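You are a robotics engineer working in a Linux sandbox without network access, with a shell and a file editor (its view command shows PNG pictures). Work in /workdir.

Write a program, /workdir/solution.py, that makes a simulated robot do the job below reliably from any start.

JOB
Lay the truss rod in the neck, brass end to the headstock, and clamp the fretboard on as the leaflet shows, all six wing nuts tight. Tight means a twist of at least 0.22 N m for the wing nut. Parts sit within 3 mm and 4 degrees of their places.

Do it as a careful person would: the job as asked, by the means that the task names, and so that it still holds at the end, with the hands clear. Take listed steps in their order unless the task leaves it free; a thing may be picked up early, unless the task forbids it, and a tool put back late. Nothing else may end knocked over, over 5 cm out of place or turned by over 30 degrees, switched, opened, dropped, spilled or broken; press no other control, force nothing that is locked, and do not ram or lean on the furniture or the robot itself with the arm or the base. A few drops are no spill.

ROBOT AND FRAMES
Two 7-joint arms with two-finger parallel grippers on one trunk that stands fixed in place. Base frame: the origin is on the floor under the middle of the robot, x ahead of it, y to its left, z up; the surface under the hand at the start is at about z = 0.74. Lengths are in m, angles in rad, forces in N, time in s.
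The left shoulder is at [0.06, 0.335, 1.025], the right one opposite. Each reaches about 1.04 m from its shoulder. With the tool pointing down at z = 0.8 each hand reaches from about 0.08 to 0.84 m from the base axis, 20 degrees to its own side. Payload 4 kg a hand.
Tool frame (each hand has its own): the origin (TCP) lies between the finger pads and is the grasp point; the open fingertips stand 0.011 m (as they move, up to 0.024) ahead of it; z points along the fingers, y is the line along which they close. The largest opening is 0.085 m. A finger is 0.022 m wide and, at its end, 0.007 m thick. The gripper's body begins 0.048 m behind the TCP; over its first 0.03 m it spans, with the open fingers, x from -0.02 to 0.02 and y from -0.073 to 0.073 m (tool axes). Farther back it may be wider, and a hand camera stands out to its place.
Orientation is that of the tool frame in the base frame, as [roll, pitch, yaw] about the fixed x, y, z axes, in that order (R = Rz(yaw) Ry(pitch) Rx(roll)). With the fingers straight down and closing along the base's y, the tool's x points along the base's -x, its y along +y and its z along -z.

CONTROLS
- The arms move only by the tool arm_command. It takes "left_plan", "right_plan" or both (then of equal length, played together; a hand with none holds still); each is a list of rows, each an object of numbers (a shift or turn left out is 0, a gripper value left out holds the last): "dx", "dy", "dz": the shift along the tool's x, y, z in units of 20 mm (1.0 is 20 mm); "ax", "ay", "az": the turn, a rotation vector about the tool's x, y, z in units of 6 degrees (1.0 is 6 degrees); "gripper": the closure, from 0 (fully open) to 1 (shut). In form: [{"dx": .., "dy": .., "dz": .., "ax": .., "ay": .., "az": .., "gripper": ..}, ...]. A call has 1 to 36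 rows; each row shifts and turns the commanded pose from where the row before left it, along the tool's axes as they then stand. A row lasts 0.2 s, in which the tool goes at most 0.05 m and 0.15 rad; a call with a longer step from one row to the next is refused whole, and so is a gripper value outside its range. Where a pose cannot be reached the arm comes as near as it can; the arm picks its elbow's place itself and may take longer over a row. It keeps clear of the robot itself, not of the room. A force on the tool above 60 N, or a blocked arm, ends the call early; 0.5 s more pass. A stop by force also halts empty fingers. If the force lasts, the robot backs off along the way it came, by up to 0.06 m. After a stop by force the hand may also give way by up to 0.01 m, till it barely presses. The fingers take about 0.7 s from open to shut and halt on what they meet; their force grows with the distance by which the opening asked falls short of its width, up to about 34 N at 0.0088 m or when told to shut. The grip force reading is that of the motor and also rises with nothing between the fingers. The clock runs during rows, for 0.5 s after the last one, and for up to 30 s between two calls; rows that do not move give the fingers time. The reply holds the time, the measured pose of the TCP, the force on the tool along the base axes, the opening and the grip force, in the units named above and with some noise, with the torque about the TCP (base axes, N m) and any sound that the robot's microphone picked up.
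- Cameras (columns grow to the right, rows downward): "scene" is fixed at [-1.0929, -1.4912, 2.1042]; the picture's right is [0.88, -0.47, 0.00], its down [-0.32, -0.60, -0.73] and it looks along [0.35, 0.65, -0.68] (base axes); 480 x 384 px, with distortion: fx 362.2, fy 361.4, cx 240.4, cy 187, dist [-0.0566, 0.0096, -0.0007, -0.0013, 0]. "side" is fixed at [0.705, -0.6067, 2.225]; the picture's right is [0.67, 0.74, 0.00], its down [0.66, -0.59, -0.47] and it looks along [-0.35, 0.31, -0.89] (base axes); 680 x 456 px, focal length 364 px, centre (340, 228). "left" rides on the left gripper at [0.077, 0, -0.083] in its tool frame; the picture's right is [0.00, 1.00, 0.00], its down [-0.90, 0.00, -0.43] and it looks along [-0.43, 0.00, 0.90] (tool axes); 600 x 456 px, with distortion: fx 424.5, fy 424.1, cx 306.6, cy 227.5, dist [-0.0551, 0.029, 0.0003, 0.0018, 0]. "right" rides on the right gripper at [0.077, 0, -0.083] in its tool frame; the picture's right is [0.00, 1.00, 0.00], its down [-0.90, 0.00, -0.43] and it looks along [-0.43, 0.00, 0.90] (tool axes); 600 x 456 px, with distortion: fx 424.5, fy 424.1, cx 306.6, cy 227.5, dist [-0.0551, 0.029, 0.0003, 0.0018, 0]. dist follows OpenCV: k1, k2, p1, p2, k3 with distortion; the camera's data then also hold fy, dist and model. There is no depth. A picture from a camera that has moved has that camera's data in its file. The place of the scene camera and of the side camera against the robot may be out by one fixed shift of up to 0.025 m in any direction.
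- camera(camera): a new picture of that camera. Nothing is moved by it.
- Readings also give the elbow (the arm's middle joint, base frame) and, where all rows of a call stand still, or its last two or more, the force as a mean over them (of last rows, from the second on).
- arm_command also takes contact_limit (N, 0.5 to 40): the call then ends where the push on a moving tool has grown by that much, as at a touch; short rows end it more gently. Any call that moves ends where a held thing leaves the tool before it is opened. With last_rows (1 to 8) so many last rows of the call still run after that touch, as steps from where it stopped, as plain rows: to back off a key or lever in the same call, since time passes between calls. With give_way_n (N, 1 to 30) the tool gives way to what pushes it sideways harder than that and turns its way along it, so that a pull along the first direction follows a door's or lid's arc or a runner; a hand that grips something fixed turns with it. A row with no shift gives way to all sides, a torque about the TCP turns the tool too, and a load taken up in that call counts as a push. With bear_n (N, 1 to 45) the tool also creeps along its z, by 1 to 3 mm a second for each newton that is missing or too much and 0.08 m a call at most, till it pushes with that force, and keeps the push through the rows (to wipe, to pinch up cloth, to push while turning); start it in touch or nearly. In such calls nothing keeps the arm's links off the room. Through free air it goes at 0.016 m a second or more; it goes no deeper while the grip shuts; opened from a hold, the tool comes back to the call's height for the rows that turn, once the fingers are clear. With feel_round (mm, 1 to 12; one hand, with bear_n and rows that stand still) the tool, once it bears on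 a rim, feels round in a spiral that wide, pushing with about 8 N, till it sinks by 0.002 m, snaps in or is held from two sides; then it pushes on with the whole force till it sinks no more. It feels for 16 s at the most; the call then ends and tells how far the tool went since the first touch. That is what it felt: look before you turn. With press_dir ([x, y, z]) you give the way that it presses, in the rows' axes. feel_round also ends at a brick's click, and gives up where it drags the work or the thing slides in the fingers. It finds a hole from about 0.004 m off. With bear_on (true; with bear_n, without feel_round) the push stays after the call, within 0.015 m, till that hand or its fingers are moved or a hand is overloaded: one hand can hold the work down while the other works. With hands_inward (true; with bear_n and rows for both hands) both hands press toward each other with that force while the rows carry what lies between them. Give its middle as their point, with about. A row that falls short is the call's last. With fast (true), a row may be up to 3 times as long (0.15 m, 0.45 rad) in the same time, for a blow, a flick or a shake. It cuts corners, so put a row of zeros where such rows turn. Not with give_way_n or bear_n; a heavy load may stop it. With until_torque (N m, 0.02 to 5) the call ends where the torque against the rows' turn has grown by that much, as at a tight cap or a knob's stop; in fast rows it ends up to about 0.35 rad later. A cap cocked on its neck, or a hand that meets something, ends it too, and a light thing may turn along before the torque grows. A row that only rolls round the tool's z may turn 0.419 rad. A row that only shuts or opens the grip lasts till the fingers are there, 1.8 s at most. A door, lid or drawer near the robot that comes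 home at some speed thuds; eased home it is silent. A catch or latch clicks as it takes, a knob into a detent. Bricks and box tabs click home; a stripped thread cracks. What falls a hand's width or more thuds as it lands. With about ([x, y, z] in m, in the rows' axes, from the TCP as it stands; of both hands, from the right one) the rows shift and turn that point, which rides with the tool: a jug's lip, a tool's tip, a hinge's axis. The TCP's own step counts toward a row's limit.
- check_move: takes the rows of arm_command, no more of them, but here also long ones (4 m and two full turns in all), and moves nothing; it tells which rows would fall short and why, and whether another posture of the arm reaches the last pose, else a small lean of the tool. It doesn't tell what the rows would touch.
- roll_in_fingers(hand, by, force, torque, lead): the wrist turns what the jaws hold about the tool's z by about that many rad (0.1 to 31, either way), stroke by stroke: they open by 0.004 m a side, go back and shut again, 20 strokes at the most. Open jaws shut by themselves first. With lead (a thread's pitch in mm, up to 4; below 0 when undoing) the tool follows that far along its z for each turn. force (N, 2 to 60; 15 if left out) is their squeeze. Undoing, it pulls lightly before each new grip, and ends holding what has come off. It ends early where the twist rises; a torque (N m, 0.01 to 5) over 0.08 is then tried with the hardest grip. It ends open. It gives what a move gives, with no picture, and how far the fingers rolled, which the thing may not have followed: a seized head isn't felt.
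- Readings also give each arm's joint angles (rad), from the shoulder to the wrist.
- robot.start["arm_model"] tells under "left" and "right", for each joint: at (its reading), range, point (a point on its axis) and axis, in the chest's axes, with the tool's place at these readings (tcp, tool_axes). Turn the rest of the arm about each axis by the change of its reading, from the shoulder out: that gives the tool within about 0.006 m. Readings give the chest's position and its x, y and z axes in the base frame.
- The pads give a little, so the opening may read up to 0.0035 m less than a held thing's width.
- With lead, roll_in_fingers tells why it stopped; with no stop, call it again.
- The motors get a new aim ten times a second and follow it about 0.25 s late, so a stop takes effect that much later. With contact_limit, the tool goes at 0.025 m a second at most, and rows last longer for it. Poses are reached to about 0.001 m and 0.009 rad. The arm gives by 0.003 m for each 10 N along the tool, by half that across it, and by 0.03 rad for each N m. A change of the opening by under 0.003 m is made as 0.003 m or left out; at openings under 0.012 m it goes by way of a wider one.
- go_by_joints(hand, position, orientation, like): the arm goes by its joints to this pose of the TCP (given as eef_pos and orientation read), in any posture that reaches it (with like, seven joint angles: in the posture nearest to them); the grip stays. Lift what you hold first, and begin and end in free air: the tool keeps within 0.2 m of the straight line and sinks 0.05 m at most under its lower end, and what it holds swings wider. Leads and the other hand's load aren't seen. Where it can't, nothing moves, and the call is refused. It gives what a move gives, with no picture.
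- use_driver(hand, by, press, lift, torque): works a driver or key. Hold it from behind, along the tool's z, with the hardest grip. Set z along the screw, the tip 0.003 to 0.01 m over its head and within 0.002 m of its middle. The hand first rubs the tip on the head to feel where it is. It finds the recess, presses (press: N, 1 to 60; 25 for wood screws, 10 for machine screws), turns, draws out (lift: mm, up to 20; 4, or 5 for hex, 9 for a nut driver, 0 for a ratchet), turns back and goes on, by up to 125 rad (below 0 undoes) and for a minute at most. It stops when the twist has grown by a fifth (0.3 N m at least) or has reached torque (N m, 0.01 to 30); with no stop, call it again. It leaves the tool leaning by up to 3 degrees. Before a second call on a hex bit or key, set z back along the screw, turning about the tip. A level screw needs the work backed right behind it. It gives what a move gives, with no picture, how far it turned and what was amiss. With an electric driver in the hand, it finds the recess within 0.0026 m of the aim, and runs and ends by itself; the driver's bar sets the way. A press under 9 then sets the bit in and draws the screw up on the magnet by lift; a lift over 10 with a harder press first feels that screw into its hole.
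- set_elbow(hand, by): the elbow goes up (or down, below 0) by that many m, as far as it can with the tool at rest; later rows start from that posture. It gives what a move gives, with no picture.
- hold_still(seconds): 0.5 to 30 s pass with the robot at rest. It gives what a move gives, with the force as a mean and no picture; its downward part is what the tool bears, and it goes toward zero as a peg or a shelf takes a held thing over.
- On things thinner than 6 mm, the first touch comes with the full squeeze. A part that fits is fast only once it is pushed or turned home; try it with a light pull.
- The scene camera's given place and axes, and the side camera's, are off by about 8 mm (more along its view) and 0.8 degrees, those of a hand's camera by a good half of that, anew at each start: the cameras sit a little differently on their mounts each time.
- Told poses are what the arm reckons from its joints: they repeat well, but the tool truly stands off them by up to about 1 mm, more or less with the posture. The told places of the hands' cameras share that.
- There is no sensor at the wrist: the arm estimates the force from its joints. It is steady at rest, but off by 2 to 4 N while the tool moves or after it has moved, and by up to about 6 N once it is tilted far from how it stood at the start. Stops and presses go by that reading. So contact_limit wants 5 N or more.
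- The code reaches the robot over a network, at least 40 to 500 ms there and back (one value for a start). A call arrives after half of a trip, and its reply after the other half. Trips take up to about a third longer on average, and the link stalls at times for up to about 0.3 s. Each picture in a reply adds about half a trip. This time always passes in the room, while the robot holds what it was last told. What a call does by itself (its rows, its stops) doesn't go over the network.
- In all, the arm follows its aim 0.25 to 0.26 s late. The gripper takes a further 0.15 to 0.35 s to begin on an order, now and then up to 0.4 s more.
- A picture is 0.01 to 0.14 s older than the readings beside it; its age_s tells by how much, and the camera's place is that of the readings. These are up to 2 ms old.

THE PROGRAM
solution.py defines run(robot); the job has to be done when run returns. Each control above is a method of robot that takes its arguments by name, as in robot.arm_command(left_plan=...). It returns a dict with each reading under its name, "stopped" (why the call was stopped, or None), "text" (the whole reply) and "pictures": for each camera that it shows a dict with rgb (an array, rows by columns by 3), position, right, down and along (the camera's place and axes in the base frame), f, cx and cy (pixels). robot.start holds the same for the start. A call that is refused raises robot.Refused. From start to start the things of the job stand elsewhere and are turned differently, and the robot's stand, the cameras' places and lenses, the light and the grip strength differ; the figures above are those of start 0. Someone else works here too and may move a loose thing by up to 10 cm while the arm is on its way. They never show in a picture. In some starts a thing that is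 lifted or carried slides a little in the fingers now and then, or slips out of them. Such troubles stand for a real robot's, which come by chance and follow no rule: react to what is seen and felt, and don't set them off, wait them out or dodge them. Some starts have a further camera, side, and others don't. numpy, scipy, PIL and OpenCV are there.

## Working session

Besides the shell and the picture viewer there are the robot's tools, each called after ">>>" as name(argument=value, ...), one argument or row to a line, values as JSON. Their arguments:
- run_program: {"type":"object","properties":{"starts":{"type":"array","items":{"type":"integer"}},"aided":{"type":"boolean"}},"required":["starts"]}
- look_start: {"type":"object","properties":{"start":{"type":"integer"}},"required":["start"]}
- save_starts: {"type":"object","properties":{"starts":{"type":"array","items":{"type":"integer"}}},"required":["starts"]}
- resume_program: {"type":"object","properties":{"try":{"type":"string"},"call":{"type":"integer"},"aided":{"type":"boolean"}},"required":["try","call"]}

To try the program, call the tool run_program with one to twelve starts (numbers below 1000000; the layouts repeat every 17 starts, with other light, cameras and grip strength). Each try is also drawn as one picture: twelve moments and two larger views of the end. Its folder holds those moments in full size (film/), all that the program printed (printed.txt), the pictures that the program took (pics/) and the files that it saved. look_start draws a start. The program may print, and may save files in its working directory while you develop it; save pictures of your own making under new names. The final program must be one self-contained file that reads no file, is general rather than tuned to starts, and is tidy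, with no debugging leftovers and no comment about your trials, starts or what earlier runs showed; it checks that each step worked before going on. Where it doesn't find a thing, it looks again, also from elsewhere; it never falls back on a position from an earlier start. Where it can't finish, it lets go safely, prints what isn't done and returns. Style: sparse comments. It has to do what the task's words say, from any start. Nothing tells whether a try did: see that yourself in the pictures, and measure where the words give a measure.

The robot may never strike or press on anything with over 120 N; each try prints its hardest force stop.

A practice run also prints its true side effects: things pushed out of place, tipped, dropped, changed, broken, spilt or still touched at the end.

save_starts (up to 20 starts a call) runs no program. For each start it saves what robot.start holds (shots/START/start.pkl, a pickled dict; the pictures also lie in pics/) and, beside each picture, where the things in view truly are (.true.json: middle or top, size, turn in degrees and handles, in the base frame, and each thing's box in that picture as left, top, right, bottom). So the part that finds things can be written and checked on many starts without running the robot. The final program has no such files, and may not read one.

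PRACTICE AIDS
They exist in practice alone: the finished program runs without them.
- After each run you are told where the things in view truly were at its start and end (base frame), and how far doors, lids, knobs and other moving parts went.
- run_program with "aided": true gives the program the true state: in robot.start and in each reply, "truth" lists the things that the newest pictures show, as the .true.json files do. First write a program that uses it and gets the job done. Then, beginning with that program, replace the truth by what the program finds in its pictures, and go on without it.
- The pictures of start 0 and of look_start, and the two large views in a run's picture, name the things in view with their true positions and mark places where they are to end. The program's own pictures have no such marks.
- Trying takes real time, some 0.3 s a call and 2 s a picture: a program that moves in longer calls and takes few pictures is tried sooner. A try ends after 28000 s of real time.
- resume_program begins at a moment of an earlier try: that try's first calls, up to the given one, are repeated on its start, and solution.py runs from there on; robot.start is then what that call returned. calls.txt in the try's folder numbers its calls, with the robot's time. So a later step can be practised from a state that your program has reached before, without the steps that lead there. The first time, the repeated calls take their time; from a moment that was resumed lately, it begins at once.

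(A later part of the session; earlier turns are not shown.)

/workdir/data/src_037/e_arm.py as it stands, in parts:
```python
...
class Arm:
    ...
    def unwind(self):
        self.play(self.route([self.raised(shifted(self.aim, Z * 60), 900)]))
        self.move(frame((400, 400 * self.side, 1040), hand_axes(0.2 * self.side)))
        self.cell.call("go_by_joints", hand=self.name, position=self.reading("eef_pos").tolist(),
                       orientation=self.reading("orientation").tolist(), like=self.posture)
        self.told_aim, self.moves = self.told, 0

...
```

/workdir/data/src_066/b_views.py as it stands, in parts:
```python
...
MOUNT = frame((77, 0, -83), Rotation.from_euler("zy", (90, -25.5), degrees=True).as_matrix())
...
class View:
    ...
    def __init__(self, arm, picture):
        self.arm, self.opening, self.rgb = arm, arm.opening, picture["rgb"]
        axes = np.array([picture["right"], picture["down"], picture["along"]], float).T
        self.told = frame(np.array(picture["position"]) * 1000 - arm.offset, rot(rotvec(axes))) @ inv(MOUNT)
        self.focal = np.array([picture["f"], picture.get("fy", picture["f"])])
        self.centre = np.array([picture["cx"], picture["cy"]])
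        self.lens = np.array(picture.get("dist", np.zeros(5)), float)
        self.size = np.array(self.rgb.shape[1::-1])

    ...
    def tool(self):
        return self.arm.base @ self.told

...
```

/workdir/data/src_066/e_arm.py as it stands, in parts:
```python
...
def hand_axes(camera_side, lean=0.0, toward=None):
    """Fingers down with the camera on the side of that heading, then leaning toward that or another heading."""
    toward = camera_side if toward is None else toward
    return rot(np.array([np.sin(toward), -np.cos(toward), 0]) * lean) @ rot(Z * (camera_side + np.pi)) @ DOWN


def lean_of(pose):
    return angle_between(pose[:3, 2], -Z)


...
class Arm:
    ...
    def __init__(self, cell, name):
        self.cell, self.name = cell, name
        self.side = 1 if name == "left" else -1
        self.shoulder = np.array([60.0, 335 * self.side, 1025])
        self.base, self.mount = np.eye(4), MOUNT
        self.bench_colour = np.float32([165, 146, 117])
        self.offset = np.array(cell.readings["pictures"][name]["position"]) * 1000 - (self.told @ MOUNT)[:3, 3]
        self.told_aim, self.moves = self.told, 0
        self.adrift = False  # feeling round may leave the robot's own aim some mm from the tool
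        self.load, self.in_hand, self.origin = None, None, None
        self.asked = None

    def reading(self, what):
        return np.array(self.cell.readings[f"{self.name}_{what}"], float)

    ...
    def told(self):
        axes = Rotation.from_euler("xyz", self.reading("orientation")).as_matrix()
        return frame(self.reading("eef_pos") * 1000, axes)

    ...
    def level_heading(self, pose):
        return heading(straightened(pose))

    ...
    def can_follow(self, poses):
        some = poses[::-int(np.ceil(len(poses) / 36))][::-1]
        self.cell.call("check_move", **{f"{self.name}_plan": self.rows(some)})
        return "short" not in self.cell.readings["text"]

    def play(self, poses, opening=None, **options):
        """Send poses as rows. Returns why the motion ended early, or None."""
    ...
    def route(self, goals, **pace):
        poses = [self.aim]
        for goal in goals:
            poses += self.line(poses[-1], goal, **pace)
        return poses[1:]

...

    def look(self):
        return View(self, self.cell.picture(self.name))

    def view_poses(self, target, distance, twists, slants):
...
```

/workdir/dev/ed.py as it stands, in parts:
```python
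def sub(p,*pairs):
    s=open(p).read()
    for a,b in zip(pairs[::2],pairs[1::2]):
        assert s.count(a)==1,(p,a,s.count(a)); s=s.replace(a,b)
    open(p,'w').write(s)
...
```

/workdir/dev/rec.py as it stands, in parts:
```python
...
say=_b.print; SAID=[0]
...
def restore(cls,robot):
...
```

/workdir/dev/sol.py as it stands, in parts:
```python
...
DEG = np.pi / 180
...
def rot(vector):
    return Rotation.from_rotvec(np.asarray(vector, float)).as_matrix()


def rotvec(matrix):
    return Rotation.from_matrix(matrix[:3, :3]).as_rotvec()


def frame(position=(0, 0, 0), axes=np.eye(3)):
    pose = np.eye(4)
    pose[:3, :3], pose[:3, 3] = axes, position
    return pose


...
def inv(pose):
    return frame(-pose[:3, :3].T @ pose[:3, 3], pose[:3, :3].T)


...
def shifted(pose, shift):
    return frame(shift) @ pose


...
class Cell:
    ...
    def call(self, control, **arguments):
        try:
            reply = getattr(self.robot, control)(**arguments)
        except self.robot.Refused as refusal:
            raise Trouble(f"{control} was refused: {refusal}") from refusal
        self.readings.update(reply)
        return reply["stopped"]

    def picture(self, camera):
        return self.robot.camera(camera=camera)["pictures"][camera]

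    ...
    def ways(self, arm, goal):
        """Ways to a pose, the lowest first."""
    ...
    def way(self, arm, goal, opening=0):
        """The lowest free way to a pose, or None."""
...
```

>>> run_program(
  starts=[108,82],
)

```text
start 108: the program ran to its end; ended at 114 s after 75 calls; force stops 0; side effects: none; picture: runs/069_start108/film.png
truly, at the start (base frame, m): blue truss rod middle [0.76, 0.308, 0.745], turned -93.0 degrees; slotted rosewood fretboard middle [0.683, 0.377, 0.76], turned -87.0 degrees; long maple caul middle [0.67, -0.136, 0.752], turned -90.0 degrees; brass locating pin middle [0.596, -0.236, 0.766], turned -88.0 degrees; brass locating pin middle [0.599, -0.292, 0.766], turned -88.0 degrees; red clamp bar middle [0.754, 0.013, 0.746], turned 8.0 degrees; red clamp bar middle [0.738, -0.172, 0.746], turned -6.0 degrees; red clamp bar middle [0.839, -0.245, 0.746], turned -168.0 degrees; wing nut middle [0.388, -0.08, 0.748], turned -91.0 degrees; wing nut middle [0.776, -0.285, 0.748], turned 43.0 degrees; wing nut middle [0.568, -0.398, 0.748], turned 3.0 degrees; wing nut middle [0.498, -0.395, 0.748], turned 9.0 degrees; wing nut middle [0.355, -0.154, 0.748], turned 99.0 degrees; wing nut middle [0.345, -0.22, 0.748], turned 32.0 degrees; wing nut board middle [0.549, -0.266, 0.75], turned -88.0 degrees; neck clamping jig middle [0.557, 0.19, 0.79], turned -90.0 degrees
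truly, at the end (base frame, m): blue truss rod middle [0.76, 0.308, 0.745], turned -93.0 degrees; slotted rosewood fretboard middle [0.683, 0.377, 0.76], turned -87.0 degrees; long maple caul middle [0.67, -0.136, 0.752], turned -90.0 degrees; brass locating pin middle [0.596, -0.236, 0.766], turned -88.0 degrees; brass locating pin middle [0.599, -0.292, 0.766], turned -88.0 degrees; red clamp bar middle [0.754, 0.013, 0.746], turned 8.0 degrees; red clamp bar middle [0.738, -0.172, 0.746], turned -6.0 degrees; red clamp bar middle [0.839, -0.245, 0.746], turned -168.0 degrees; wing nut middle [0.776, -0.285, 0.748], turned 43.0 degrees; wing nut middle [0.568, -0.398, 0.748], turned 3.0 degrees; wing nut middle [0.498, -0.395, 0.748], turned 9.0 degrees; wing nut middle [0.355, -0.154, 0.748], turned 99.0 degrees; wing nut middle [0.345, -0.22, 0.748], turned 32.0 degrees; wing nut board middle [0.549, -0.266, 0.75], turned -88.0 degrees; black speed knob middle [0.429, 0.811, 0.747], turned -90.0 degrees; knurled thumb bolt middle [0.617, 0.775, 0.762], turned -90.0 degrees
> ['stopped', 'text', 'taken', 'pictures'] taken [0]
left -112 0 [-0.6 -0.1  0.3] [ 0.03 -0.03  0.01] settle [-0.1  0.4  0.1] pic [-0.2  0.1  0.3]
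left -25 26 [-0.5  0.1 -0.1] [-0.05 -0.05 -0.04] settle [ 0.   0.3 -0.4] pic [ 0.   0.  -0.3]
left 99 0 [-0.7 -0.2 -0.1] [ 0.09  0.01 -0.05] settle [0.2 0.2 0.5] pic [ 0.1 -0.1  0.1]
left -4 14 [-0.6  0.   0.2] [ 0.   -0.06 -0.01] settle [0.  0.  0.1] pic [0.  0.1 0. ]
left -94 37 [-0.6 -0.   0.1] [-0.04 -0.01  0.01] settle [0.5 0.1 0.1] pic [-0.1 -0.1 -0.2]
left 70 14 [-0.6 -0.1  0.4] [ 0.03 -0.03  0.05] settle [ 0.  -0.1 -0.1] pic [ 0.  -0.1  0.1]
left -50 15 [-0.8 -0.   0.1] [-0.03  0.01 -0.  ] settle [-0.2 -0.4  0.1] pic [-0.1 -0.2  0.3]
left fit [-0.64 -0.06  0.16 -0.04 -0.06  0.03] 0.12 start [-0.5 -0.1  0.1]
right 112 0 [ 0.8 -3.2 -3.1] [0.1  0.04 0.03] settle [-0.1 -0.2  0. ] pic [-0.1 -0.1  0. ]
right 25 26 [-0.2 -1.8 -3.5] [ 0.01 -0.07 -0.03] settle [ 0.4 -0.2  0. ] pic [ 0.3  0.  -0.2]
right -99 0 [ 0.3 -0.3 -3.3] [-0.07  0.06 -0.05] settle [-0.3 -0.4 -0.4] pic [-0.1  0.1 -0.1]
right 4 14 [-0.7 -1.6 -3.3] [-0.04 -0.02 -0.05] settle [ 0.2  0.1 -0.4] pic [0.1 0.  0. ]
right 94 37 [-0.2 -1.1 -3.4] [ 0.11 -0.01 -0.05] settle [ 0.  -0.2 -0.3] pic [ 0.  -0.1 -0.1]
right -70 14 [-0.2 -0.7 -3.3] [-0.11  0.02 -0.09] settle [-0.2  0.2 -0.1] pic [ 0.   0.  -0.1]
right 50 15 [-1.3 -3.6 -2.4] [ 0.04 -0.08 -0.07] settle [ 0.2 -0.5  0.2] pic [ 0.1 -0.4  0.3]
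right fit [ 0.05 -1.67 -0.15 -1.59 -0.03  2.91] 0.13 start [ 1.6 -1.4 -3. ]

start 82: the program ran to its end; ended at 109 s after 75 calls; force stops 0; side effects: none; picture: runs/069_start82/film.png
truly, at the start (base frame, m): blue truss rod middle [0.759, 0.336, 0.745], turned -88.0 degrees; slotted rosewood fretboard middle [0.684, 0.377, 0.76], turned -94.0 degrees; long maple caul middle [0.689, -0.146, 0.752], turned -93.0 degrees; brass locating pin middle [0.584, -0.244, 0.766], turned -85.0 degrees; brass locating pin middle [0.589, -0.3, 0.766], turned -85.0 degrees; red clamp bar middle [0.757, 0.01, 0.746], turned 0.0 degrees; red clamp bar middle [0.757, -0.145, 0.746], turned 0.0 degrees; red clamp bar middle [0.836, -0.226, 0.746], turned -34.0 degrees; wing nut middle [0.489, -0.405, 0.748], turned 160.0 degrees; wing nut middle [0.587, -0.18, 0.75], turned 15.0 degrees; wing nut middle [0.57, -0.372, 0.748], turned 35.0 degrees; wing nut middle [0.757, -0.352, 0.748], turned -93.0 degrees; wing nut middle [0.351, -0.322, 0.748], turned 16.0 degrees; wing nut middle [0.431, -0.15, 0.748], turned 13.0 degrees; neck clamping jig middle [0.557, 0.19, 0.79], turned -90.0 degrees; wing nut board middle [0.539, -0.276, 0.75], turned -85.0 degrees
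truly, at the end (base frame, m): blue truss rod middle [0.759, 0.336, 0.745], turned -88.0 degrees; slotted rosewood fretboard middle [0.684, 0.377, 0.76], turned -94.0 degrees; long maple caul middle [0.689, -0.146, 0.752], turned -93.0 degrees; brass locating pin middle [0.584, -0.244, 0.766], turned -85.0 degrees; brass locating pin middle [0.589, -0.3, 0.766], turned -85.0 degrees; red clamp bar middle [0.757, 0.01, 0.746], turned 0.0 degrees; red clamp bar middle [0.757, -0.145, 0.746], turned 0.0 degrees; red clamp bar middle [0.836, -0.226, 0.746], turned -34.0 degrees; wing nut middle [0.489, -0.405, 0.748], turned 160.0 degrees; wing nut middle [0.587, -0.18, 0.75], turned 15.0 degrees; wing nut middle [0.57, -0.372, 0.748], turned 35.0 degrees; wing nut middle [0.757, -0.352, 0.748], turned -93.0 degrees; wing nut middle [0.351, -0.322, 0.748], turned 16.0 degrees; wing nut middle [0.431, -0.15, 0.748], turned 13.0 degrees; wing nut board middle [0.539, -0.276, 0.75], turned -85.0 degrees; leaflet middle [0.882, 0.081, 0.873], turned -90.0 degrees
> ['stopped', 'text', 'taken', 'pictures'] taken [0]
left -113 0 [ 0.1 -0.4 -0.2] [ 0.    0.08 -0.03] settle [ 0.1  0.5 -0.9] pic [ 0.1  0.2 -0.2]
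left -25 26 [1.4 0.  0.2] [-0.01 -0.03 -0.08] settle [0.  0.1 0. ] pic [ 0.   0.  -0.1]
left 99 0 [ 0.4  1.7 -0.5] [ 0.02 -0.01 -0.04] settle [-0.3  0.1 -0.2] pic [0.  0.  0.2]
left -4 14 [ 1.5  0.8 -0.1] [ 0.04  0.04 -0.13] settle [ 0.1  0.  -0.4] pic [ 0.1  0.1 -0.2]
left -94 37 [ 0.4 -0.6  0.1] [ 0.04 -0.03 -0.08] settle [0.3 0.5 0.3] pic [0.2 0.2 0. ]
left 70 14 [ 0.8  1.6 -0.3] [-0.04 -0.   -0.05] settle [-0.2 -0.4  0.3] pic [ 0.  -0.3  0.2]
left -50 15 [ 1.3  0.2 -1. ] [ 0.01  0.02 -0.09] settle [-0.1  0.1  0.2] pic [0.1 0.3 0.5]
left fit [ 0.49  0.63 -0.07  1.03 -0.06  0.41] 0.14 start [-0.7  0.5 -0.4]
right 112 0 [-1.5  1.5  0.2] [ 0.01  0.08 -0.11] settle [-0.1 -0.2 -0.1] pic [ 0.  -0.1  0. ]
right 25 26 [-1.2  1.8  0.1] [ 0.05 -0.02 -0.05] settle [-0.3  0.3  0.6] pic [0.2 0.  0. ]
right -99 0 [-1.4  1.5  0.1] [-0.07  0.02 -0.09] settle [-0.3 -0.1 -0.3] pic [0.1 0.  0. ]
right 4 14 [-0.9  1.8  0.2] [ 0.01  0.07 -0.04] settle [ 0.1 -0.2 -0.2] pic [ 0.1 -0.3 -0.1]
right 94 37 [-1.3  1.6  0. ] [ 0.04 -0.01 -0.08] settle [-0.1  0.   0.1] pic [-0.1  0.   0. ]
right -70 14 [-1.4  2.   0.2] [ 0.05  0.03 -0.09] settle [ 0.1  0.1 -0.3] pic [ 0.1  0.  -0.3]
right 50 14 [-1.4  1.6  0.5] [ 0.05 -0.01 -0.03] settle [ 0.2 -0.3  0.1] pic [ 0.1 -0.1 -0.1]
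right fit [-1.3   1.67  0.3  -0.03 -0.05  0.1 ] 0.16 start [-1.   2.   0.3]
```

```bash
cd /workdir && python3 - <<'EOF'
import sys; sys.path.insert(0,'dev')
from ed import *
sub('src/b_views.py','''        self.told = frame(np.array(picture["position"]) * 1000 - arm.offset, rot(rotvec(axes))) @ inv(MOUNT)
''','''        self.told = frame(arm.told[:3, 3], rot(rotvec(axes)) @ MOUNT[:3, :3].T)
''')
sub('src/e_arm.py','''        self.offset = np.array(cell.readings["pictures"][name]["position"]) * 1000 - (self.told @ MOUNT)[:3, 3]
''','','''    def look(self):
''','''    def look(self):
        self.cell.call("hold_still", seconds=0.5)
''')
EOF
cat > dev/x11.py <<'EOF'
def run(robot):
    job=restore(Job,robot); arm=job.left; arm.told_aim=arm.told; arm.load=None; job.right.told_aim=job.right.told
    def st(n): say(n,arm.tool[:3,3].round(),'lean %.0f head %.0f'%(lean_of(arm.tool)/DEG,arm.level_heading(arm.tool)/DEG),arm.reading('joint angles'),arm.reading('elbow'))
    st('start')
    place=(633,335,1090)
    goal=frame(place, hand_axes(arm.level_heading(arm.aim), 48 * DEG, 0))
    for k,w in enumerate(itertools.islice(job.ways(arm,goal),0,40,4)):
        ok=arm.can_follow(arm.route(w)); say(k,len(w),ok,job.readings['text'][:110].replace('\n',' '))
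    for k in range(2):
        arm.play(arm.route([shifted(arm.aim,Z*150)])); st('rise')
        w=job.way(arm,goal); say(bool(w),w and arm.can_follow(arm.route(w)))
    job.unwind(arm); st('unwound')
EOF
python3 dev/build.py rec.py runs/068_start112/ck_08.pkl go.py x11.py
```

```text
resume at call 300
```

>>> resume_program(
  try="068_start112",
  call=322,
)

```text
start 112: the program ran to its end; ended at 651 s after 9 calls; force stops 0; side effects: none; picture: runs/070_start112/film.png
truly, at the start (base frame, m): blue truss rod middle [0.761, 0.236, 0.745], turned -89.0 degrees; slotted rosewood fretboard middle [0.69, 0.275, 0.76], turned -86.0 degrees; long maple caul middle [0.668, -0.257, 0.752], turned -91.0 degrees; brass locating pin middle [0.582, -0.336, 0.766], turned -87.0 degrees; brass locating pin middle [0.584, -0.392, 0.766], turned -87.0 degrees; red clamp bar middle [0.754, -0.082, 0.746], turned -3.0 degrees; red clamp bar middle [0.919, -0.335, 0.746], turned -35.0 degrees; red clamp bar middle [0.548, -0.504, 0.746], turned 78.0 degrees; wing nut middle [0.409, -0.048, 0.748], turned -178.0 degrees; wing nut middle [0.327, -0.165, 0.748], turned 129.0 degrees; wing nut middle [0.363, -0.305, 0.748], turned 60.0 degrees; wing nut middle [0.797, -0.289, 0.748], turned -64.0 degrees; wing nut middle [0.738, -0.237, 0.748], turned 134.0 degrees; wing nut middle [0.734, -0.329, 0.748], turned -72.0 degrees; neck clamping jig middle [0.557, 0.09, 0.79], turned -90.0 degrees; wing nut board middle [0.535, -0.367, 0.75], turned -87.0 degrees
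truly, at the end (base frame, m): blue truss rod middle [0.557, 0.014, 0.783], turned -90.0 degrees; slotted rosewood fretboard middle [0.557, 0.005, 0.791], turned -90.0 degrees; long maple caul middle [0.557, 0.006, 0.806], turned -90.0 degrees; red clamp bar middle [0.557, -0.144, 0.824], turned -90.0 degrees; red clamp bar middle [0.558, 0.005, 0.824], turned -90.0 degrees; red clamp bar middle [0.556, 0.156, 0.824], turned 90.0 degrees; wing nut middle [0.396, -0.001, 0.75], turned -180.0 degrees; wing nut middle [0.327, -0.165, 0.748], turned 129.0 degrees; wing nut middle [0.363, -0.305, 0.748], turned 60.0 degrees; wing nut middle [0.797, -0.289, 0.748], turned -64.0 degrees; wing nut middle [0.738, -0.237, 0.748], turned 134.0 degrees; wing nut middle [0.734, -0.329, 0.748], turned -72.0 degrees; neck clamping jig middle [0.557, 0.09, 0.79], turned -90.0 degrees; short tone bar middle [0.432, -0.708, 0.747], turned 2.0 degrees; fretboard rest middle [0.69, 0.275, 0.748], turned -86.0 degrees; long tone bar middle [0.442, -0.752, 0.747], turned -1.0 degrees
start [395. -14. 794.] lean 36 head -90 [ 0.56  1.45 -1.34  1.1  -1.83 -2.05  3.06] [0.42 0.12 1.08]
0 1 False left hand would fall short: row 8, 9, 10, 11, 12, 13, 14, 15 (row 8: joint 6, 7 at its end (1 is at the should
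1 3 False left hand would fall short: row 2, 11, 12, 13, 14, 15, 16, 17 (row 2: joint 6, 7 at its end (1 is at the shoul
2 3 False left hand would fall short: row 14, 15, 16, 17, 18, 19, 20, 21 (row 14: joint 6, 7 at its end (1 is at the sho
3 3 False left hand would fall short: row 11, 12, 13, 14, 15, 16, 17, 18, 19, 20, 21 (row 11: joint 6, 7 at its end (1 i
rise [393. -12. 819.] lean 36 head -90 [ 0.56  1.38 -1.32  1.12 -1.89 -2.05  3.06] [0.41 0.12 1.11]
True False
rise [391. -12. 834.] lean 35 head -89 [ 0.56  1.35 -1.31  1.13 -1.92 -2.05  3.06] [0.41 0.12 1.12]
True False
unwound [511. 159. 961.] lean 29 head -89 [-0.08  1.19 -1.78  1.76 -1.6  -2.05  3.06] [0.45 0.37 1.19]
```

```bash
cd /workdir && wc -l src/* && cat src/e_arm.py
```

```text
   180 src/a_geometry.py
   268 src/b_views.py
   190 src/c_parts.py
   336 src/d_find.py
   233 src/e_arm.py
   258 src/f_cell.py
   428 src/g_handle.py
   266 src/h_job.py
  2159 total


# ---------------------------------------------------------------- the arms

UPPER_ARM, FOREARM, WRIST = 420.8, 314.3, 309.5
OPEN = 85.0
PLAIN_POSTURE = [0, 0.15, 0, 1.9, 0, 0.25, 0]


def hand_axes(camera_side, lean=0.0, toward=None):
    """Fingers down with the camera on the side of that heading, then leaning toward that or another heading."""
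    toward = camera_side if toward is None else toward
    return rot(np.array([np.sin(toward), -np.cos(toward), 0]) * lean) @ rot(Z * (camera_side + np.pi)) @ DOWN


def lean_of(pose):
    return angle_between(pose[:3, 2], -Z)


def straightened(pose):
    return frame(pose[:3, 3], swing(pose[:3, 2], -Z) @ pose[:3, :3])


class Arm:
    """One arm with its hand and camera. Told poses are the robot's own reckoning, all others are calibrated."""

    def __init__(self, cell, name):
        self.cell, self.name = cell, name
        self.side = 1 if name == "left" else -1
        self.shoulder = np.array([60.0, 335 * self.side, 1025])
        self.base, self.mount = np.eye(4), MOUNT
        self.bench_colour = np.float32([165, 146, 117])
        self.told_aim, self.moves = self.told, 0
        self.adrift = False  # feeling round may leave the robot's own aim some mm from the tool
        self.load, self.in_hand, self.origin = None, None, None
        self.asked = None

    def reading(self, what):
        return np.array(self.cell.readings[f"{self.name}_{what}"], float)

    @property
    def told(self):
        axes = Rotation.from_euler("xyz", self.reading("orientation")).as_matrix()
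        return frame(self.reading("eef_pos") * 1000, axes)

    @property
    def tool(self):
        return self.base @ self.told

    @property
    def aim(self):
        return self.base @ self.told_aim

    @property
    def opening(self):
        return float(self.reading("width")) * 1000

    @property
    def torque(self):
        return self.reading("ft_torque")[2]

    @property
    def boxes(self):
        return [box.placed(self.tool) for box in finger_boxes(self.opening) + HAND_BODY]

    @property
    def contorted(self):
        """Whether shoulder or wrist has swung round into a posture in which it soon meets its stop."""
        joints = self.reading("joint angles")
        return np.abs(joints[0:5:2]).max() > 2 or joints[5] < -0.6

    def clouds(self, opening):
        """Points on the hand and on what it holds."""
        return hand_clouds(round(opening)) + ([carry(self.in_hand, self.load.part.cloud)] if self.load else [])

    def bearing(self, point):
        return np.arctan2(*(point - self.shoulder)[1::-1])

    def level_heading(self, pose):
        return heading(straightened(pose))

    def twist(self, pose):
        """About where the last joint stands in this pose."""
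        return wrap(-self.side * (self.level_heading(pose) - self.bearing(pose[:3, 3] - WRIST * pose[:3, 2])))

    def stretch(self, pose):
        return norm(pose[:3, 3] - WRIST * pose[:3, 2] - self.shoulder)

    def reaches(self, pose, slack=0.0):
        """With a slack of 1 right up to the joints' ends."""
        wrist = pose[:3, 3] - WRIST * pose[:3, 2]
        span = norm(wrist - self.shoulder)
        if not 290 - 30 * slack < span < 724 + 9 * slack or wrist[0] < 190 - 50 * slack or wrist[2] < 850 - 20 * slack:
            return False
        if abs(self.twist(pose)) > 2.75 + 0.4 * slack:
            return False
        along = unit(wrist - self.shoulder)
        part = (UPPER_ARM ** 2 - FOREARM ** 2 + span ** 2) / (2 * span)
        elbow = self.shoulder + along * part + unit(Z - along * along[2]) * np.sqrt(max(UPPER_ARM ** 2 - part ** 2, 0))
        # Where the upper arm stands upright, the shoulder may swing round.
        forward = (elbow - self.shoulder) @ unit(along * (1, 1, 0))
        return forward > 70 - 50 * slack and angle_between(wrist - elbow, pose[:3, 2]) < 1.9 + 0.12 * slack

    def raised(self, pose, z):
        """The pose at that height or above, drawn in or out as far as the arm's reach demands."""
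        pose = shifted(pose, Z * max(0, z - pose[2, 3]))
        inward = unit((self.shoulder - pose[:3, 3] + WRIST * pose[:3, 2]) * (1, 1, 0))
        options = [shifted(pose, inward * far) for far in sorted(range(-100, 200, 10), key=abs)]
        return next((option for option in options if self.reaches(option, 0.6)), pose)

    def strain(self, pose):
        stretch = self.stretch(pose)
        return 0.06 * self.twist(pose) ** 2 + max(stretch - 680, 0) / 100 + max(400 - stretch, 0) / 200 + stretch / 2000

    def rows(self, poses):
        steps = [inv(before) @ pose for before, pose in zip([self.aim, *poses], poses)]
        names = "dx", "dy", "dz", "ax", "ay", "az"
        return [dict(zip(names, np.r_[step[:3, 3] / 20, rotvec(step) / (6 * DEG)].tolist())) for step in steps]

    def can_follow(self, poses):
        some = poses[::-int(np.ceil(len(poses) / 36))][::-1]
        self.cell.call("check_move", **{f"{self.name}_plan": self.rows(some)})
        return "short" not in self.cell.readings["text"]

    def play(self, poses, opening=None, **options):
        """Send poses as rows. Returns why the motion ended early, or None."""
        for first in range(0, len(poses), 36):
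            some = poses[first:first + 36]
            rows = self.rows(some)
            for row, asked in zip(rows, np.broadcast_to(opening, len(poses))[first:]):
                if asked is not None and asked != self.asked:
                    self.asked, row["gripper"] = asked, float(1 - asked / OPEN)
            stopped = self.cell.call("arm_command", **{f"{self.name}_plan": rows}, **options)
            self.told_aim = inv(self.base) @ some[-1]
            if self.load:
                self.load.pose = self.tool @ self.in_hand
            lag = difference(self.told, self.told_aim)
            pressed = "bear_n" in options
            if not (stopped or pressed or self.adrift) and (norm(lag[:3]) > 8 or norm(lag[3:]) > 4 * DEG):
                stopped = "the arm fell short"
            if stopped or pressed:
                self.told_aim, self.moves, self.asked = self.told, 0, None
                self.adrift = not stopped and "feel_round" in options
            if stopped and self.load and "left the tool" in stopped:
                name, self.load = self.load.part.name, None
                raise Trouble(f"the {name} slipped out of the fingers")
            if stopped:
                return stopped
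        return None

    def line(self, start, goal, step=40.0, turn=0.13):
        """Poses along a straight, eased way. The hand turns the way round that its last joint allows."""
        twist = self.twist(start)
        if np.array_equal(start, self.aim):
            joint = self.reading("joint angles")[6]
            twist = joint + wrap(twist - joint) if abs(twist) > 2.4 else twist
        bearings = [self.bearing(pose[:3, 3] - WRIST * pose[:3, 2]) for pose in (start, goal)]
        first = self.level_heading(start)
        spin = wrap(bearings[1] - bearings[0]) - self.side * (self.twist(goal) - twist)
        leans = [rotvec(swing(-Z, pose[:3, 2])) for pose in (start, goal)]
        rows = max(norm(goal[:3, 3] - start[:3, 3]) / step, (abs(spin) + norm(leans[1] - leans[0])) / turn)
        pace = np.ones(max(int(np.ceil(rows)), 1))
        pace = np.r_[0.5, pace, 0.5] if rows > 1.5 else pace
        return [frame(start[:3, 3] + (goal[:3, 3] - start[:3, 3]) * s,
                      rot(leans[0] + (leans[1] - leans[0]) * s) @ hand_axes(first + spin * s))
                for s in np.cumsum(pace) / pace.sum()]

    def route(self, goals, **pace):
        poses = [self.aim]
        for goal in goals:
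            poses += self.line(poses[-1], goal, **pace)
        return poses[1:]

    def move(self, *goals, opening=None, **pace):
        """Through free air."""
        stopped = self.play(self.route(goals, **pace), opening)
        if stopped:
            raise Trouble(f"the {self.name} hand was stopped on its way: {stopped}")
        self.moves += 1
        trust = 1 if self.adrift else 1 / min(self.moves + 1, 7)
        self.told_aim, self.adrift = nudged(self.told_aim, difference(self.told, self.told_aim) * trust), False

    def take_posture(self, pose, joints):
        told = inv(self.base) @ pose
        self.cell.call("go_by_joints", hand=self.name, position=(told[:3, 3] / 1000).tolist(),
                       orientation=Rotation.from_matrix(told[:3, :3]).as_euler("xyz").tolist(), like=joints)
        self.told_aim, self.moves = self.told, 0

    def square_up(self, goal):
        """The motors turn the hand in steps: try aims near the goal till one leaves it true about the vertical."""
        for k in range(8):
            if abs(difference(self.tool, goal)[5]) < 0.1 * DEG:
                break
            turn = np.array([np.cos(2.4 * k), np.sin(2.4 * k), 0.5 * np.cos(1.5 * k)]) * 0.35 * DEG
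            self.play([nudged(goal, np.r_[0, 0, 0, turn])] * 2)

    def slide(self, shifts, **options):
        """Through these shifts from where the tool is aimed."""
        return self.play([shifted(self.aim, shift) for shift in shifts], **options)

    def turning(self, angle, pace=0.39, centre=None):
        """Poses that turn the hand clockwise, as seen from above, about its own z or a parallel line through centre."""
        count = int(np.ceil(abs(angle) / pace))
        pivot = self.aim if centre is None else frame(centre, self.aim[:3, :3])
        return [pivot @ flat(0, 0, 0, angle * (k + 1) / count) @ inv(pivot) @ self.aim for k in range(count)]

    def jaws(self, opening):
        self.play([self.aim] * 2, opening)

    def feel(self, way, limit=6.0, step=1.0):
        """Go that way until something is touched. Returns how far the tool went."""
        start, count = self.tool[:3, 3], int(np.ceil(norm(way) / step))
        self.slide([way * (k + 1) / count for k in range(count)], contact_limit=limit)
        return (self.tool[:3, 3] - start) @ unit(way)

    def feel_round(self, width, force=8.0):
        """Bear down and feel for a hole. Returns how far the tool sank."""
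        start = self.tool[2, 3]
        self.play([self.aim] * 2, bear_n=force, feel_round=width, press_dir=(-self.aim[2, :3]).tolist())
        return start - self.tool[2, 3]

    def look(self):
        self.cell.call("hold_still", seconds=0.5)
        return View(self, self.cell.picture(self.name))

    def view_poses(self, target, distance, twists, slants):
        """Poses in reach from which the camera looks at target; a slant of 0 is straight down."""
        target = np.asarray(target, float)
        for slant, twist in itertools.product(slants, twists):
            axes = hand_axes(self.bearing(target) - self.side * twist, 25.5 * DEG - slant)
            pose = frame(target - axes @ (MOUNT[:3, 3] + MOUNT[:3, 2] * distance), axes)
            if self.reaches(pose):
                yield pose
```

```bash
cd /workdir && cat src/f_cell.py
```

```text
# ---------------------------------------------------------------- the work cell

# Spots that the left hand's camera looks at to cover its half of the bench: x, y, distance and slant.
SURVEYS = [[(690, 300, 530, 0), (380, 300, 530, 0.4)],
           [(400, 130, 430, 0.35), (760, 130, 430, 0.2), (760, 460, 430, 0.2), (400, 460, 430, 0.35)]]


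class Cell:
    """The robot and what it knows of the bench."""

    def __init__(self, robot):
        self.robot, self.readings = robot, dict(robot.start)
        self.left, self.right = Arm(self, "left"), Arm(self, "right")
        self.arms = (self.left, self.right)
        self.level, self.bench, self.jig, self.leaflet = 740.0, None, None, []
        self.fixtures, self.things, self.surveys = [], [], itertools.cycle(SURVEYS)

    def call(self, control, **arguments):
        try:
            reply = getattr(self.robot, control)(**arguments)
        except self.robot.Refused as refusal:
            raise Trouble(f"{control} was refused: {refusal}") from refusal
        self.readings.update(reply)
        return reply["stopped"]

    def picture(self, camera):
        return self.robot.camera(camera=camera)["pictures"][camera]

    def nearest(self, point):
        return min(self.arms, key=lambda arm: norm(point - arm.shoulder))

    def loose(self, part):
        return [thing for thing in self.things if thing.part is part and not thing.fitted]

    def fitted(self, part):
        return [thing for thing in self.things if thing.part is part and thing.fitted]

    def boxes(self, skip=()):
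        skip = [*skip, *(arm.load for arm in self.arms)]
        return self.fixtures + [box for thing in self.things if thing not in skip for box in thing.boxes]

    def other_brass(self):
        """What might be taken for a loose pin."""
        ends = [BRASS_END.placed(thing.pose) for thing in self.things if thing.part is ROD]
        return self.leaflet + ends + [box for pin in self.fitted(PIN) for box in pin.boxes]

    def obstacles(self, arm, skip=()):
        """All that stands in an arm's way, the other hand included."""
        other = self.arms[arm is self.left]
        held = other.load.boxes if other.load else []
        return Obstacles(self.boxes(skip) + [box.grown(12) for box in other.boxes] + held)

    def ways(self, arm, goal):
        """Ways to a pose, the lowest first."""
        yield [goal]
        start = arm.aim
        for z, straighten in itertools.product((max(start[2, 3], goal[2, 3]), 850, 905, 950, 1020), range(3)):
            up = arm.raised(straightened(start) if straighten else start, z)
            over = arm.raised(straightened(goal) if straighten > 1 else goal, z)
            middle = arm.line(up, over, step=10)
            middle = middle[len(middle) // 2]
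            yield [up, over, goal]
            for x in (660, 560):
                if middle[0, 3] > x:
                    yield [up, shifted(middle, X * (x - middle[0, 3])), over, goal]

    def way(self, arm, goal, opening=0):
        """The lowest free way to a pose, or None."""
        obstacles, clouds = self.obstacles(arm), arm.clouds(max(arm.opening, opening))
        need = min(14, obstacles.gap(clouds, arm.aim), obstacles.gap(clouds, goal)) - 0.5
        for slack in (0.7, 1.2):
            for way in self.ways(arm, goal):
                poses = arm.route(way, step=15, turn=0.1)
                within = [arm.reaches(pose, slack) for pose in poses]
                if not arm.reaches(arm.aim, slack):
                    within = within[within.index(True):] if any(within[:20]) else within
                if all(within) and all(obstacles.gap(clouds, pose) > need for pose in poses):
                    return way
        return None

    def unwind(self, arm):
        """Bring an arm back into its plain posture, by way of a pose with shoulder and wrist nearly straight."""
        place = (633, 335 * arm.side, 1090)
        way = self.way(arm, frame(place, hand_axes(arm.level_heading(arm.aim), 48 * DEG, 0)))
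        if way:
            arm.play(arm.route(way))
        if arm.tool[2, 3] > 980:
            with contextlib.suppress(Trouble):
                arm.take_posture(frame(place, hand_axes(0, 48 * DEG)), PLAIN_POSTURE)

    def approach(self, arm, goals, opening=None):
        """Go to the first of the goals that there is a free way to. Returns whether there was one."""
        long_load = arm.load and arm.load.part.long
        for unwind, options in zip((arm.contorted and not arm.load, not long_load), itertools.tee(goals)):
            barred = []
            for goal in options:
                if len(barred) > 7:
                    break
                if any(norm(difference(goal, other) * (1, 1, 1, 150, 150, 150)) < 60 for other in barred):
                    continue
                if unwind and not barred:
                    self.unwind(arm)
                way = self.way(arm, goal, opening or 0)
                if way and arm.can_follow(arm.route(way)):
                    arm.move(*way, opening=opening, **(dict(step=22, turn=0.06) if long_load else {}))
                    return True
                barred.append(goal)
        return False

    def travel(self, arm, goal, opening=None):
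        if not self.approach(arm, [goal], opening):
            raise Trouble(f"the {arm.name} hand has no free way")

    def park(self, arm):
        rest = frame((430, 560 * arm.side, 990), hand_axes(0.5 * arm.side))
        if norm(arm.aim[:3, 3] - rest[:3, 3]) > 20:
            self.travel(arm, rest)

    def clear_for(self, arm):
        """Take the other hand out of the way, unless it holds something."""
        other = self.arms[arm is self.left]
        if not other.load:
            self.park(other)

    def inspect(self, arm, point, distance=180.0, slants=(0.1,), skip=(), across=np.zeros(3), seen=()):
        """Pictures of a point from different sides, at about these slants, added to those already seen."""
        self.clear_for(arm)
        obstacles, other = self.obstacles(arm), self.arms[arm is self.left]
        blockers = [box for box in self.boxes(skip) if box.distance(point + Z * 8) > 3]
        blockers += [box for box in other.boxes if box.distance(point) > 15]
        poses = [pose for far in (distance, distance + 60, distance + 130)
                 for pose in arm.view_poses(point, far, np.arange(-2.4, 2.5, 0.4), np.arange(-0.45, 1.25, 0.15))]
        views = list(seen)

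        def suits(pose):
            hidden = any(box.hides((pose @ MOUNT)[:3, 3], point[None] + Z * 8, 3)[0] for box in blockers)
            return not hidden and obstacles.gap(hand_clouds(OPEN), pose) > 20

        for slant in slants:
            def cost(pose):
                way = (pose @ MOUNT)[:3, 3] - point
                alike = sum(angle_between(way, view.camera[:3, 3] - point) < 0.5 for view in views)
                effort = 5 * abs(arm.twist(pose) - arm.twist(arm.aim)) + 12 * lean_of(pose)
                astray = abs(angle_between(way, Z) - slant) + 2 * abs(unit(way) @ across)
                return effort + 60 * astray + 0.4 * norm(way) + 100 * alike

            if self.approach(arm, filter(suits, sorted(poses, key=cost)), OPEN):
                views.append(arm.look())
        return views

    def survey(self):
        views, spots = [], next(self.surveys)
        for arm in self.arms:
            self.clear_for(arm)
            for x, y, distance, slant in spots:
                slants = slant + np.array([0, -0.1, 0.1, -0.2, 0.2])
                if self.approach(arm, arm.view_poses((x, y * arm.side, self.level), distance, (0,), slants), OPEN):
                    views.append(arm.look())
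        if len({view.arm for view in views}) < 2:
            raise Trouble("the bench can't be looked over")
        return views

    def set_up(self):
        """Find the jig and the room around it, and calibrate the hands' cameras on it."""
        self.fixtures = [Box((200, -900, 0), (1100, 900, self.level + 110))]
        for arm in self.arms:
            arm.base, arm.mount = np.eye(4), MOUNT
        views = self.survey()
        for arm in self.arms:
            arm.bench_colour = bench_colour([view for view in views if view.arm is arm], self.level)
        self.jig = find_jig(views, self.level)
        if self.jig is None:
            raise Trouble("the neck in its jig is not to be seen")
        self.calibrate([view for arm in self.arms[::-1] for view in self.calibration_views(arm)])
        self.bench = find_bench(views, self.level)
        leaflet = find_leaflet(views, self.bench)
        self.leaflet = [] if leaflet is None else [box.placed(leaflet) for box in LEAFLET_BOXES]
        wall = Box((self.bench.corners()[-1, 0], -1000, 600), (1300, 1000, 2000))
        self.fixtures = [Box((200, -1000, 600), (1300, 1000, self.level)), wall, *self.leaflet,
                         *(box.placed(self.jig) for box in JIG_BOXES + STUD_BOXES)]
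        self.take_stock(views)
        self.fixtures += [box.placed(thing.pose) for thing in self.loose(FRETBOARD) for box in REST_BOXES]

    def calibration_views(self, arm):
        self.clear_for(arm)
        ends = carry(self.jig, [(-190, 0, 0), (205, 0, 0)])
        spots = [p for p in np.linspace(*ends, 20) if norm((p - arm.shoulder)[:2]) < 630] or [ends[int(arm.side > 0)]]
        outer, inner = (spots[-1], spots[0]) if arm is self.left else (spots[0], spots[-1])
        looks = [(outer, 200, 1.7, 0.45), (inner, 230, 1.2, 0.2), (inner, 200, 0, 0),
                 (outer, 330, 0, 0.45), (outer, 200, -0.6, 0.1), (outer, 220, -1.8, 0.45)]
        views = []
        for target, distance, twist, slant in looks:
            poses = arm.view_poses(target, distance, (twist, twist / 2), (slant, 0.2, 0))
            if self.approach(arm, (shifted(pose, Z * max(0, self.level + 150 - pose[2, 3])) for pose in poses)):
                views.append(arm.look())
        return views

    def calibrate(self, views):
        """Fit the cameras' mounts, the arms' places and the jig to pictures of the neck and of the fingers."""
        for _ in range(3):
            starts = [search([view], NECK, self.jig, (24, 16, 0, 0, 0, 0.026)) for view in views]
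            fits = [(view, *refine([view], NECK, start, (5, 5, 5, 0.01, 0.01, 0.02)))
                    for view, start in zip(views, starts)]
            changes = [difference(pose, self.jig) for _, pose, share in fits if share > 0.7] or [np.zeros(6)]
            self.jig = nudged(self.jig, np.median(changes, 0) * (1, 1, 0, 0, 0, 1))
            if len(changes) == len(views):
                break
        first, middle = self.jig, frame(self.jig[:3, 3])
        spread = 2 * [5, 5, 5, 0.01, 0.01, 0.01, 0.4, 0.4, 0.4, 0.001, 0.001, 0.001] + [10, 10, 0.3, 2e-4, 2e-4, 0.03]

        def apply(x):
            for arm, own in zip(self.arms, x[:24].reshape(2, 12)):
                arm.mount, arm.base = nudged(MOUNT, own[:6]), nudged(middle, own[6:]) @ inv(middle)
            self.jig = nudged(first, x[24:])

        def misses(x):
            apply(x)
            return np.concatenate([t.misses(self.jig) for t in neck] + [t.misses(None) for t in fingers])

        neck = [trace for view, pose, share in fits if share > 0.7 for trace in traces([view], NECK, pose, 2)]
        fingers, x = [], np.zeros(30)
        for scale, reach in ((3, 5), (1.2, 3), (0.7, 2), (0.5, 2)):
            if min(sum(trace.view.arm is arm for trace in neck) for arm in self.arms) < 3:
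                raise Trouble("the neck is not seen clearly")
            weights = np.concatenate([t.weight for t in neck] + [0.3 * t.weight for t in fingers])
            x = solve(misses, weights, spread, scale, x, 2)
            apply(x)
            neck, fingers = traces(views, NECK, self.jig, reach), traces(views, FINGERS, None, 3 * reach)
        if agreement(neck, self.jig) < 0.7:
            raise Trouble("the cameras' pictures of the neck do not agree")
        self.level = self.jig[2, 3] - NECK_TOP

    def take_stock(self, views):
        """Find all loose things anew. Pins, and flat parts that aren't found, stay listed where they were last seen."""
        before, self.things = self.things, [thing for thing in self.things if thing.fitted]
        for part, count, likeness, outline, heights in FLAT_LOOKS:
            hidden = self.leaflet + [box for thing in self.fitted(part) for box in thing.boxes]
            count -= len(self.fitted(part))
            maps = (Map(views, self.level + height, hidden, self.bench) for height in heights)
            found = find_flat(views, maps, part, likeness, outline, heading(self.jig), count) if count else []
            missed = [thing.pose for thing in before if thing.part is part and not thing.fitted
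                      and all(norm(thing.pose[:2, 3] - pose[:2, 3]) > 20 for pose in found)]
            self.things += [Thing(part, pose) for pose in (found + missed)[:count]]
        hidden = self.leaflet + [box.grown(6).placed(self.jig) for box in STUD_BOXES]
        if len(self.fitted(PIN)) < 2:
            known = [pin for pin in before if pin.part is PIN and not pin.fitted and (pin.taken or not pin.vague)]
            for pin in known:
                pin.vague = pin.taken
            in_holder = [Thing(PIN, board.pose @ frame(top)) for board in self.loose(BOARD) for top in BOARD_PINS]
            self.things += known or in_holder
        accounted = [thing for thing in self.things if thing.fitted or thing.part in (ROD, PIN)]
        hidden += [box.grown(2) for thing in accounted for box in thing.boxes]
        for part, count, likeness, height, areas in SMALL_LOOKS:
            if len(self.fitted(part)) < count and (before or part is NUT):
                points = find_patches(views, likeness, self.level + height, areas, hidden, self.bench)
                self.things += [Thing(part, frame(point - part.cloud.mean(0)), vague=True) for point in points]
```

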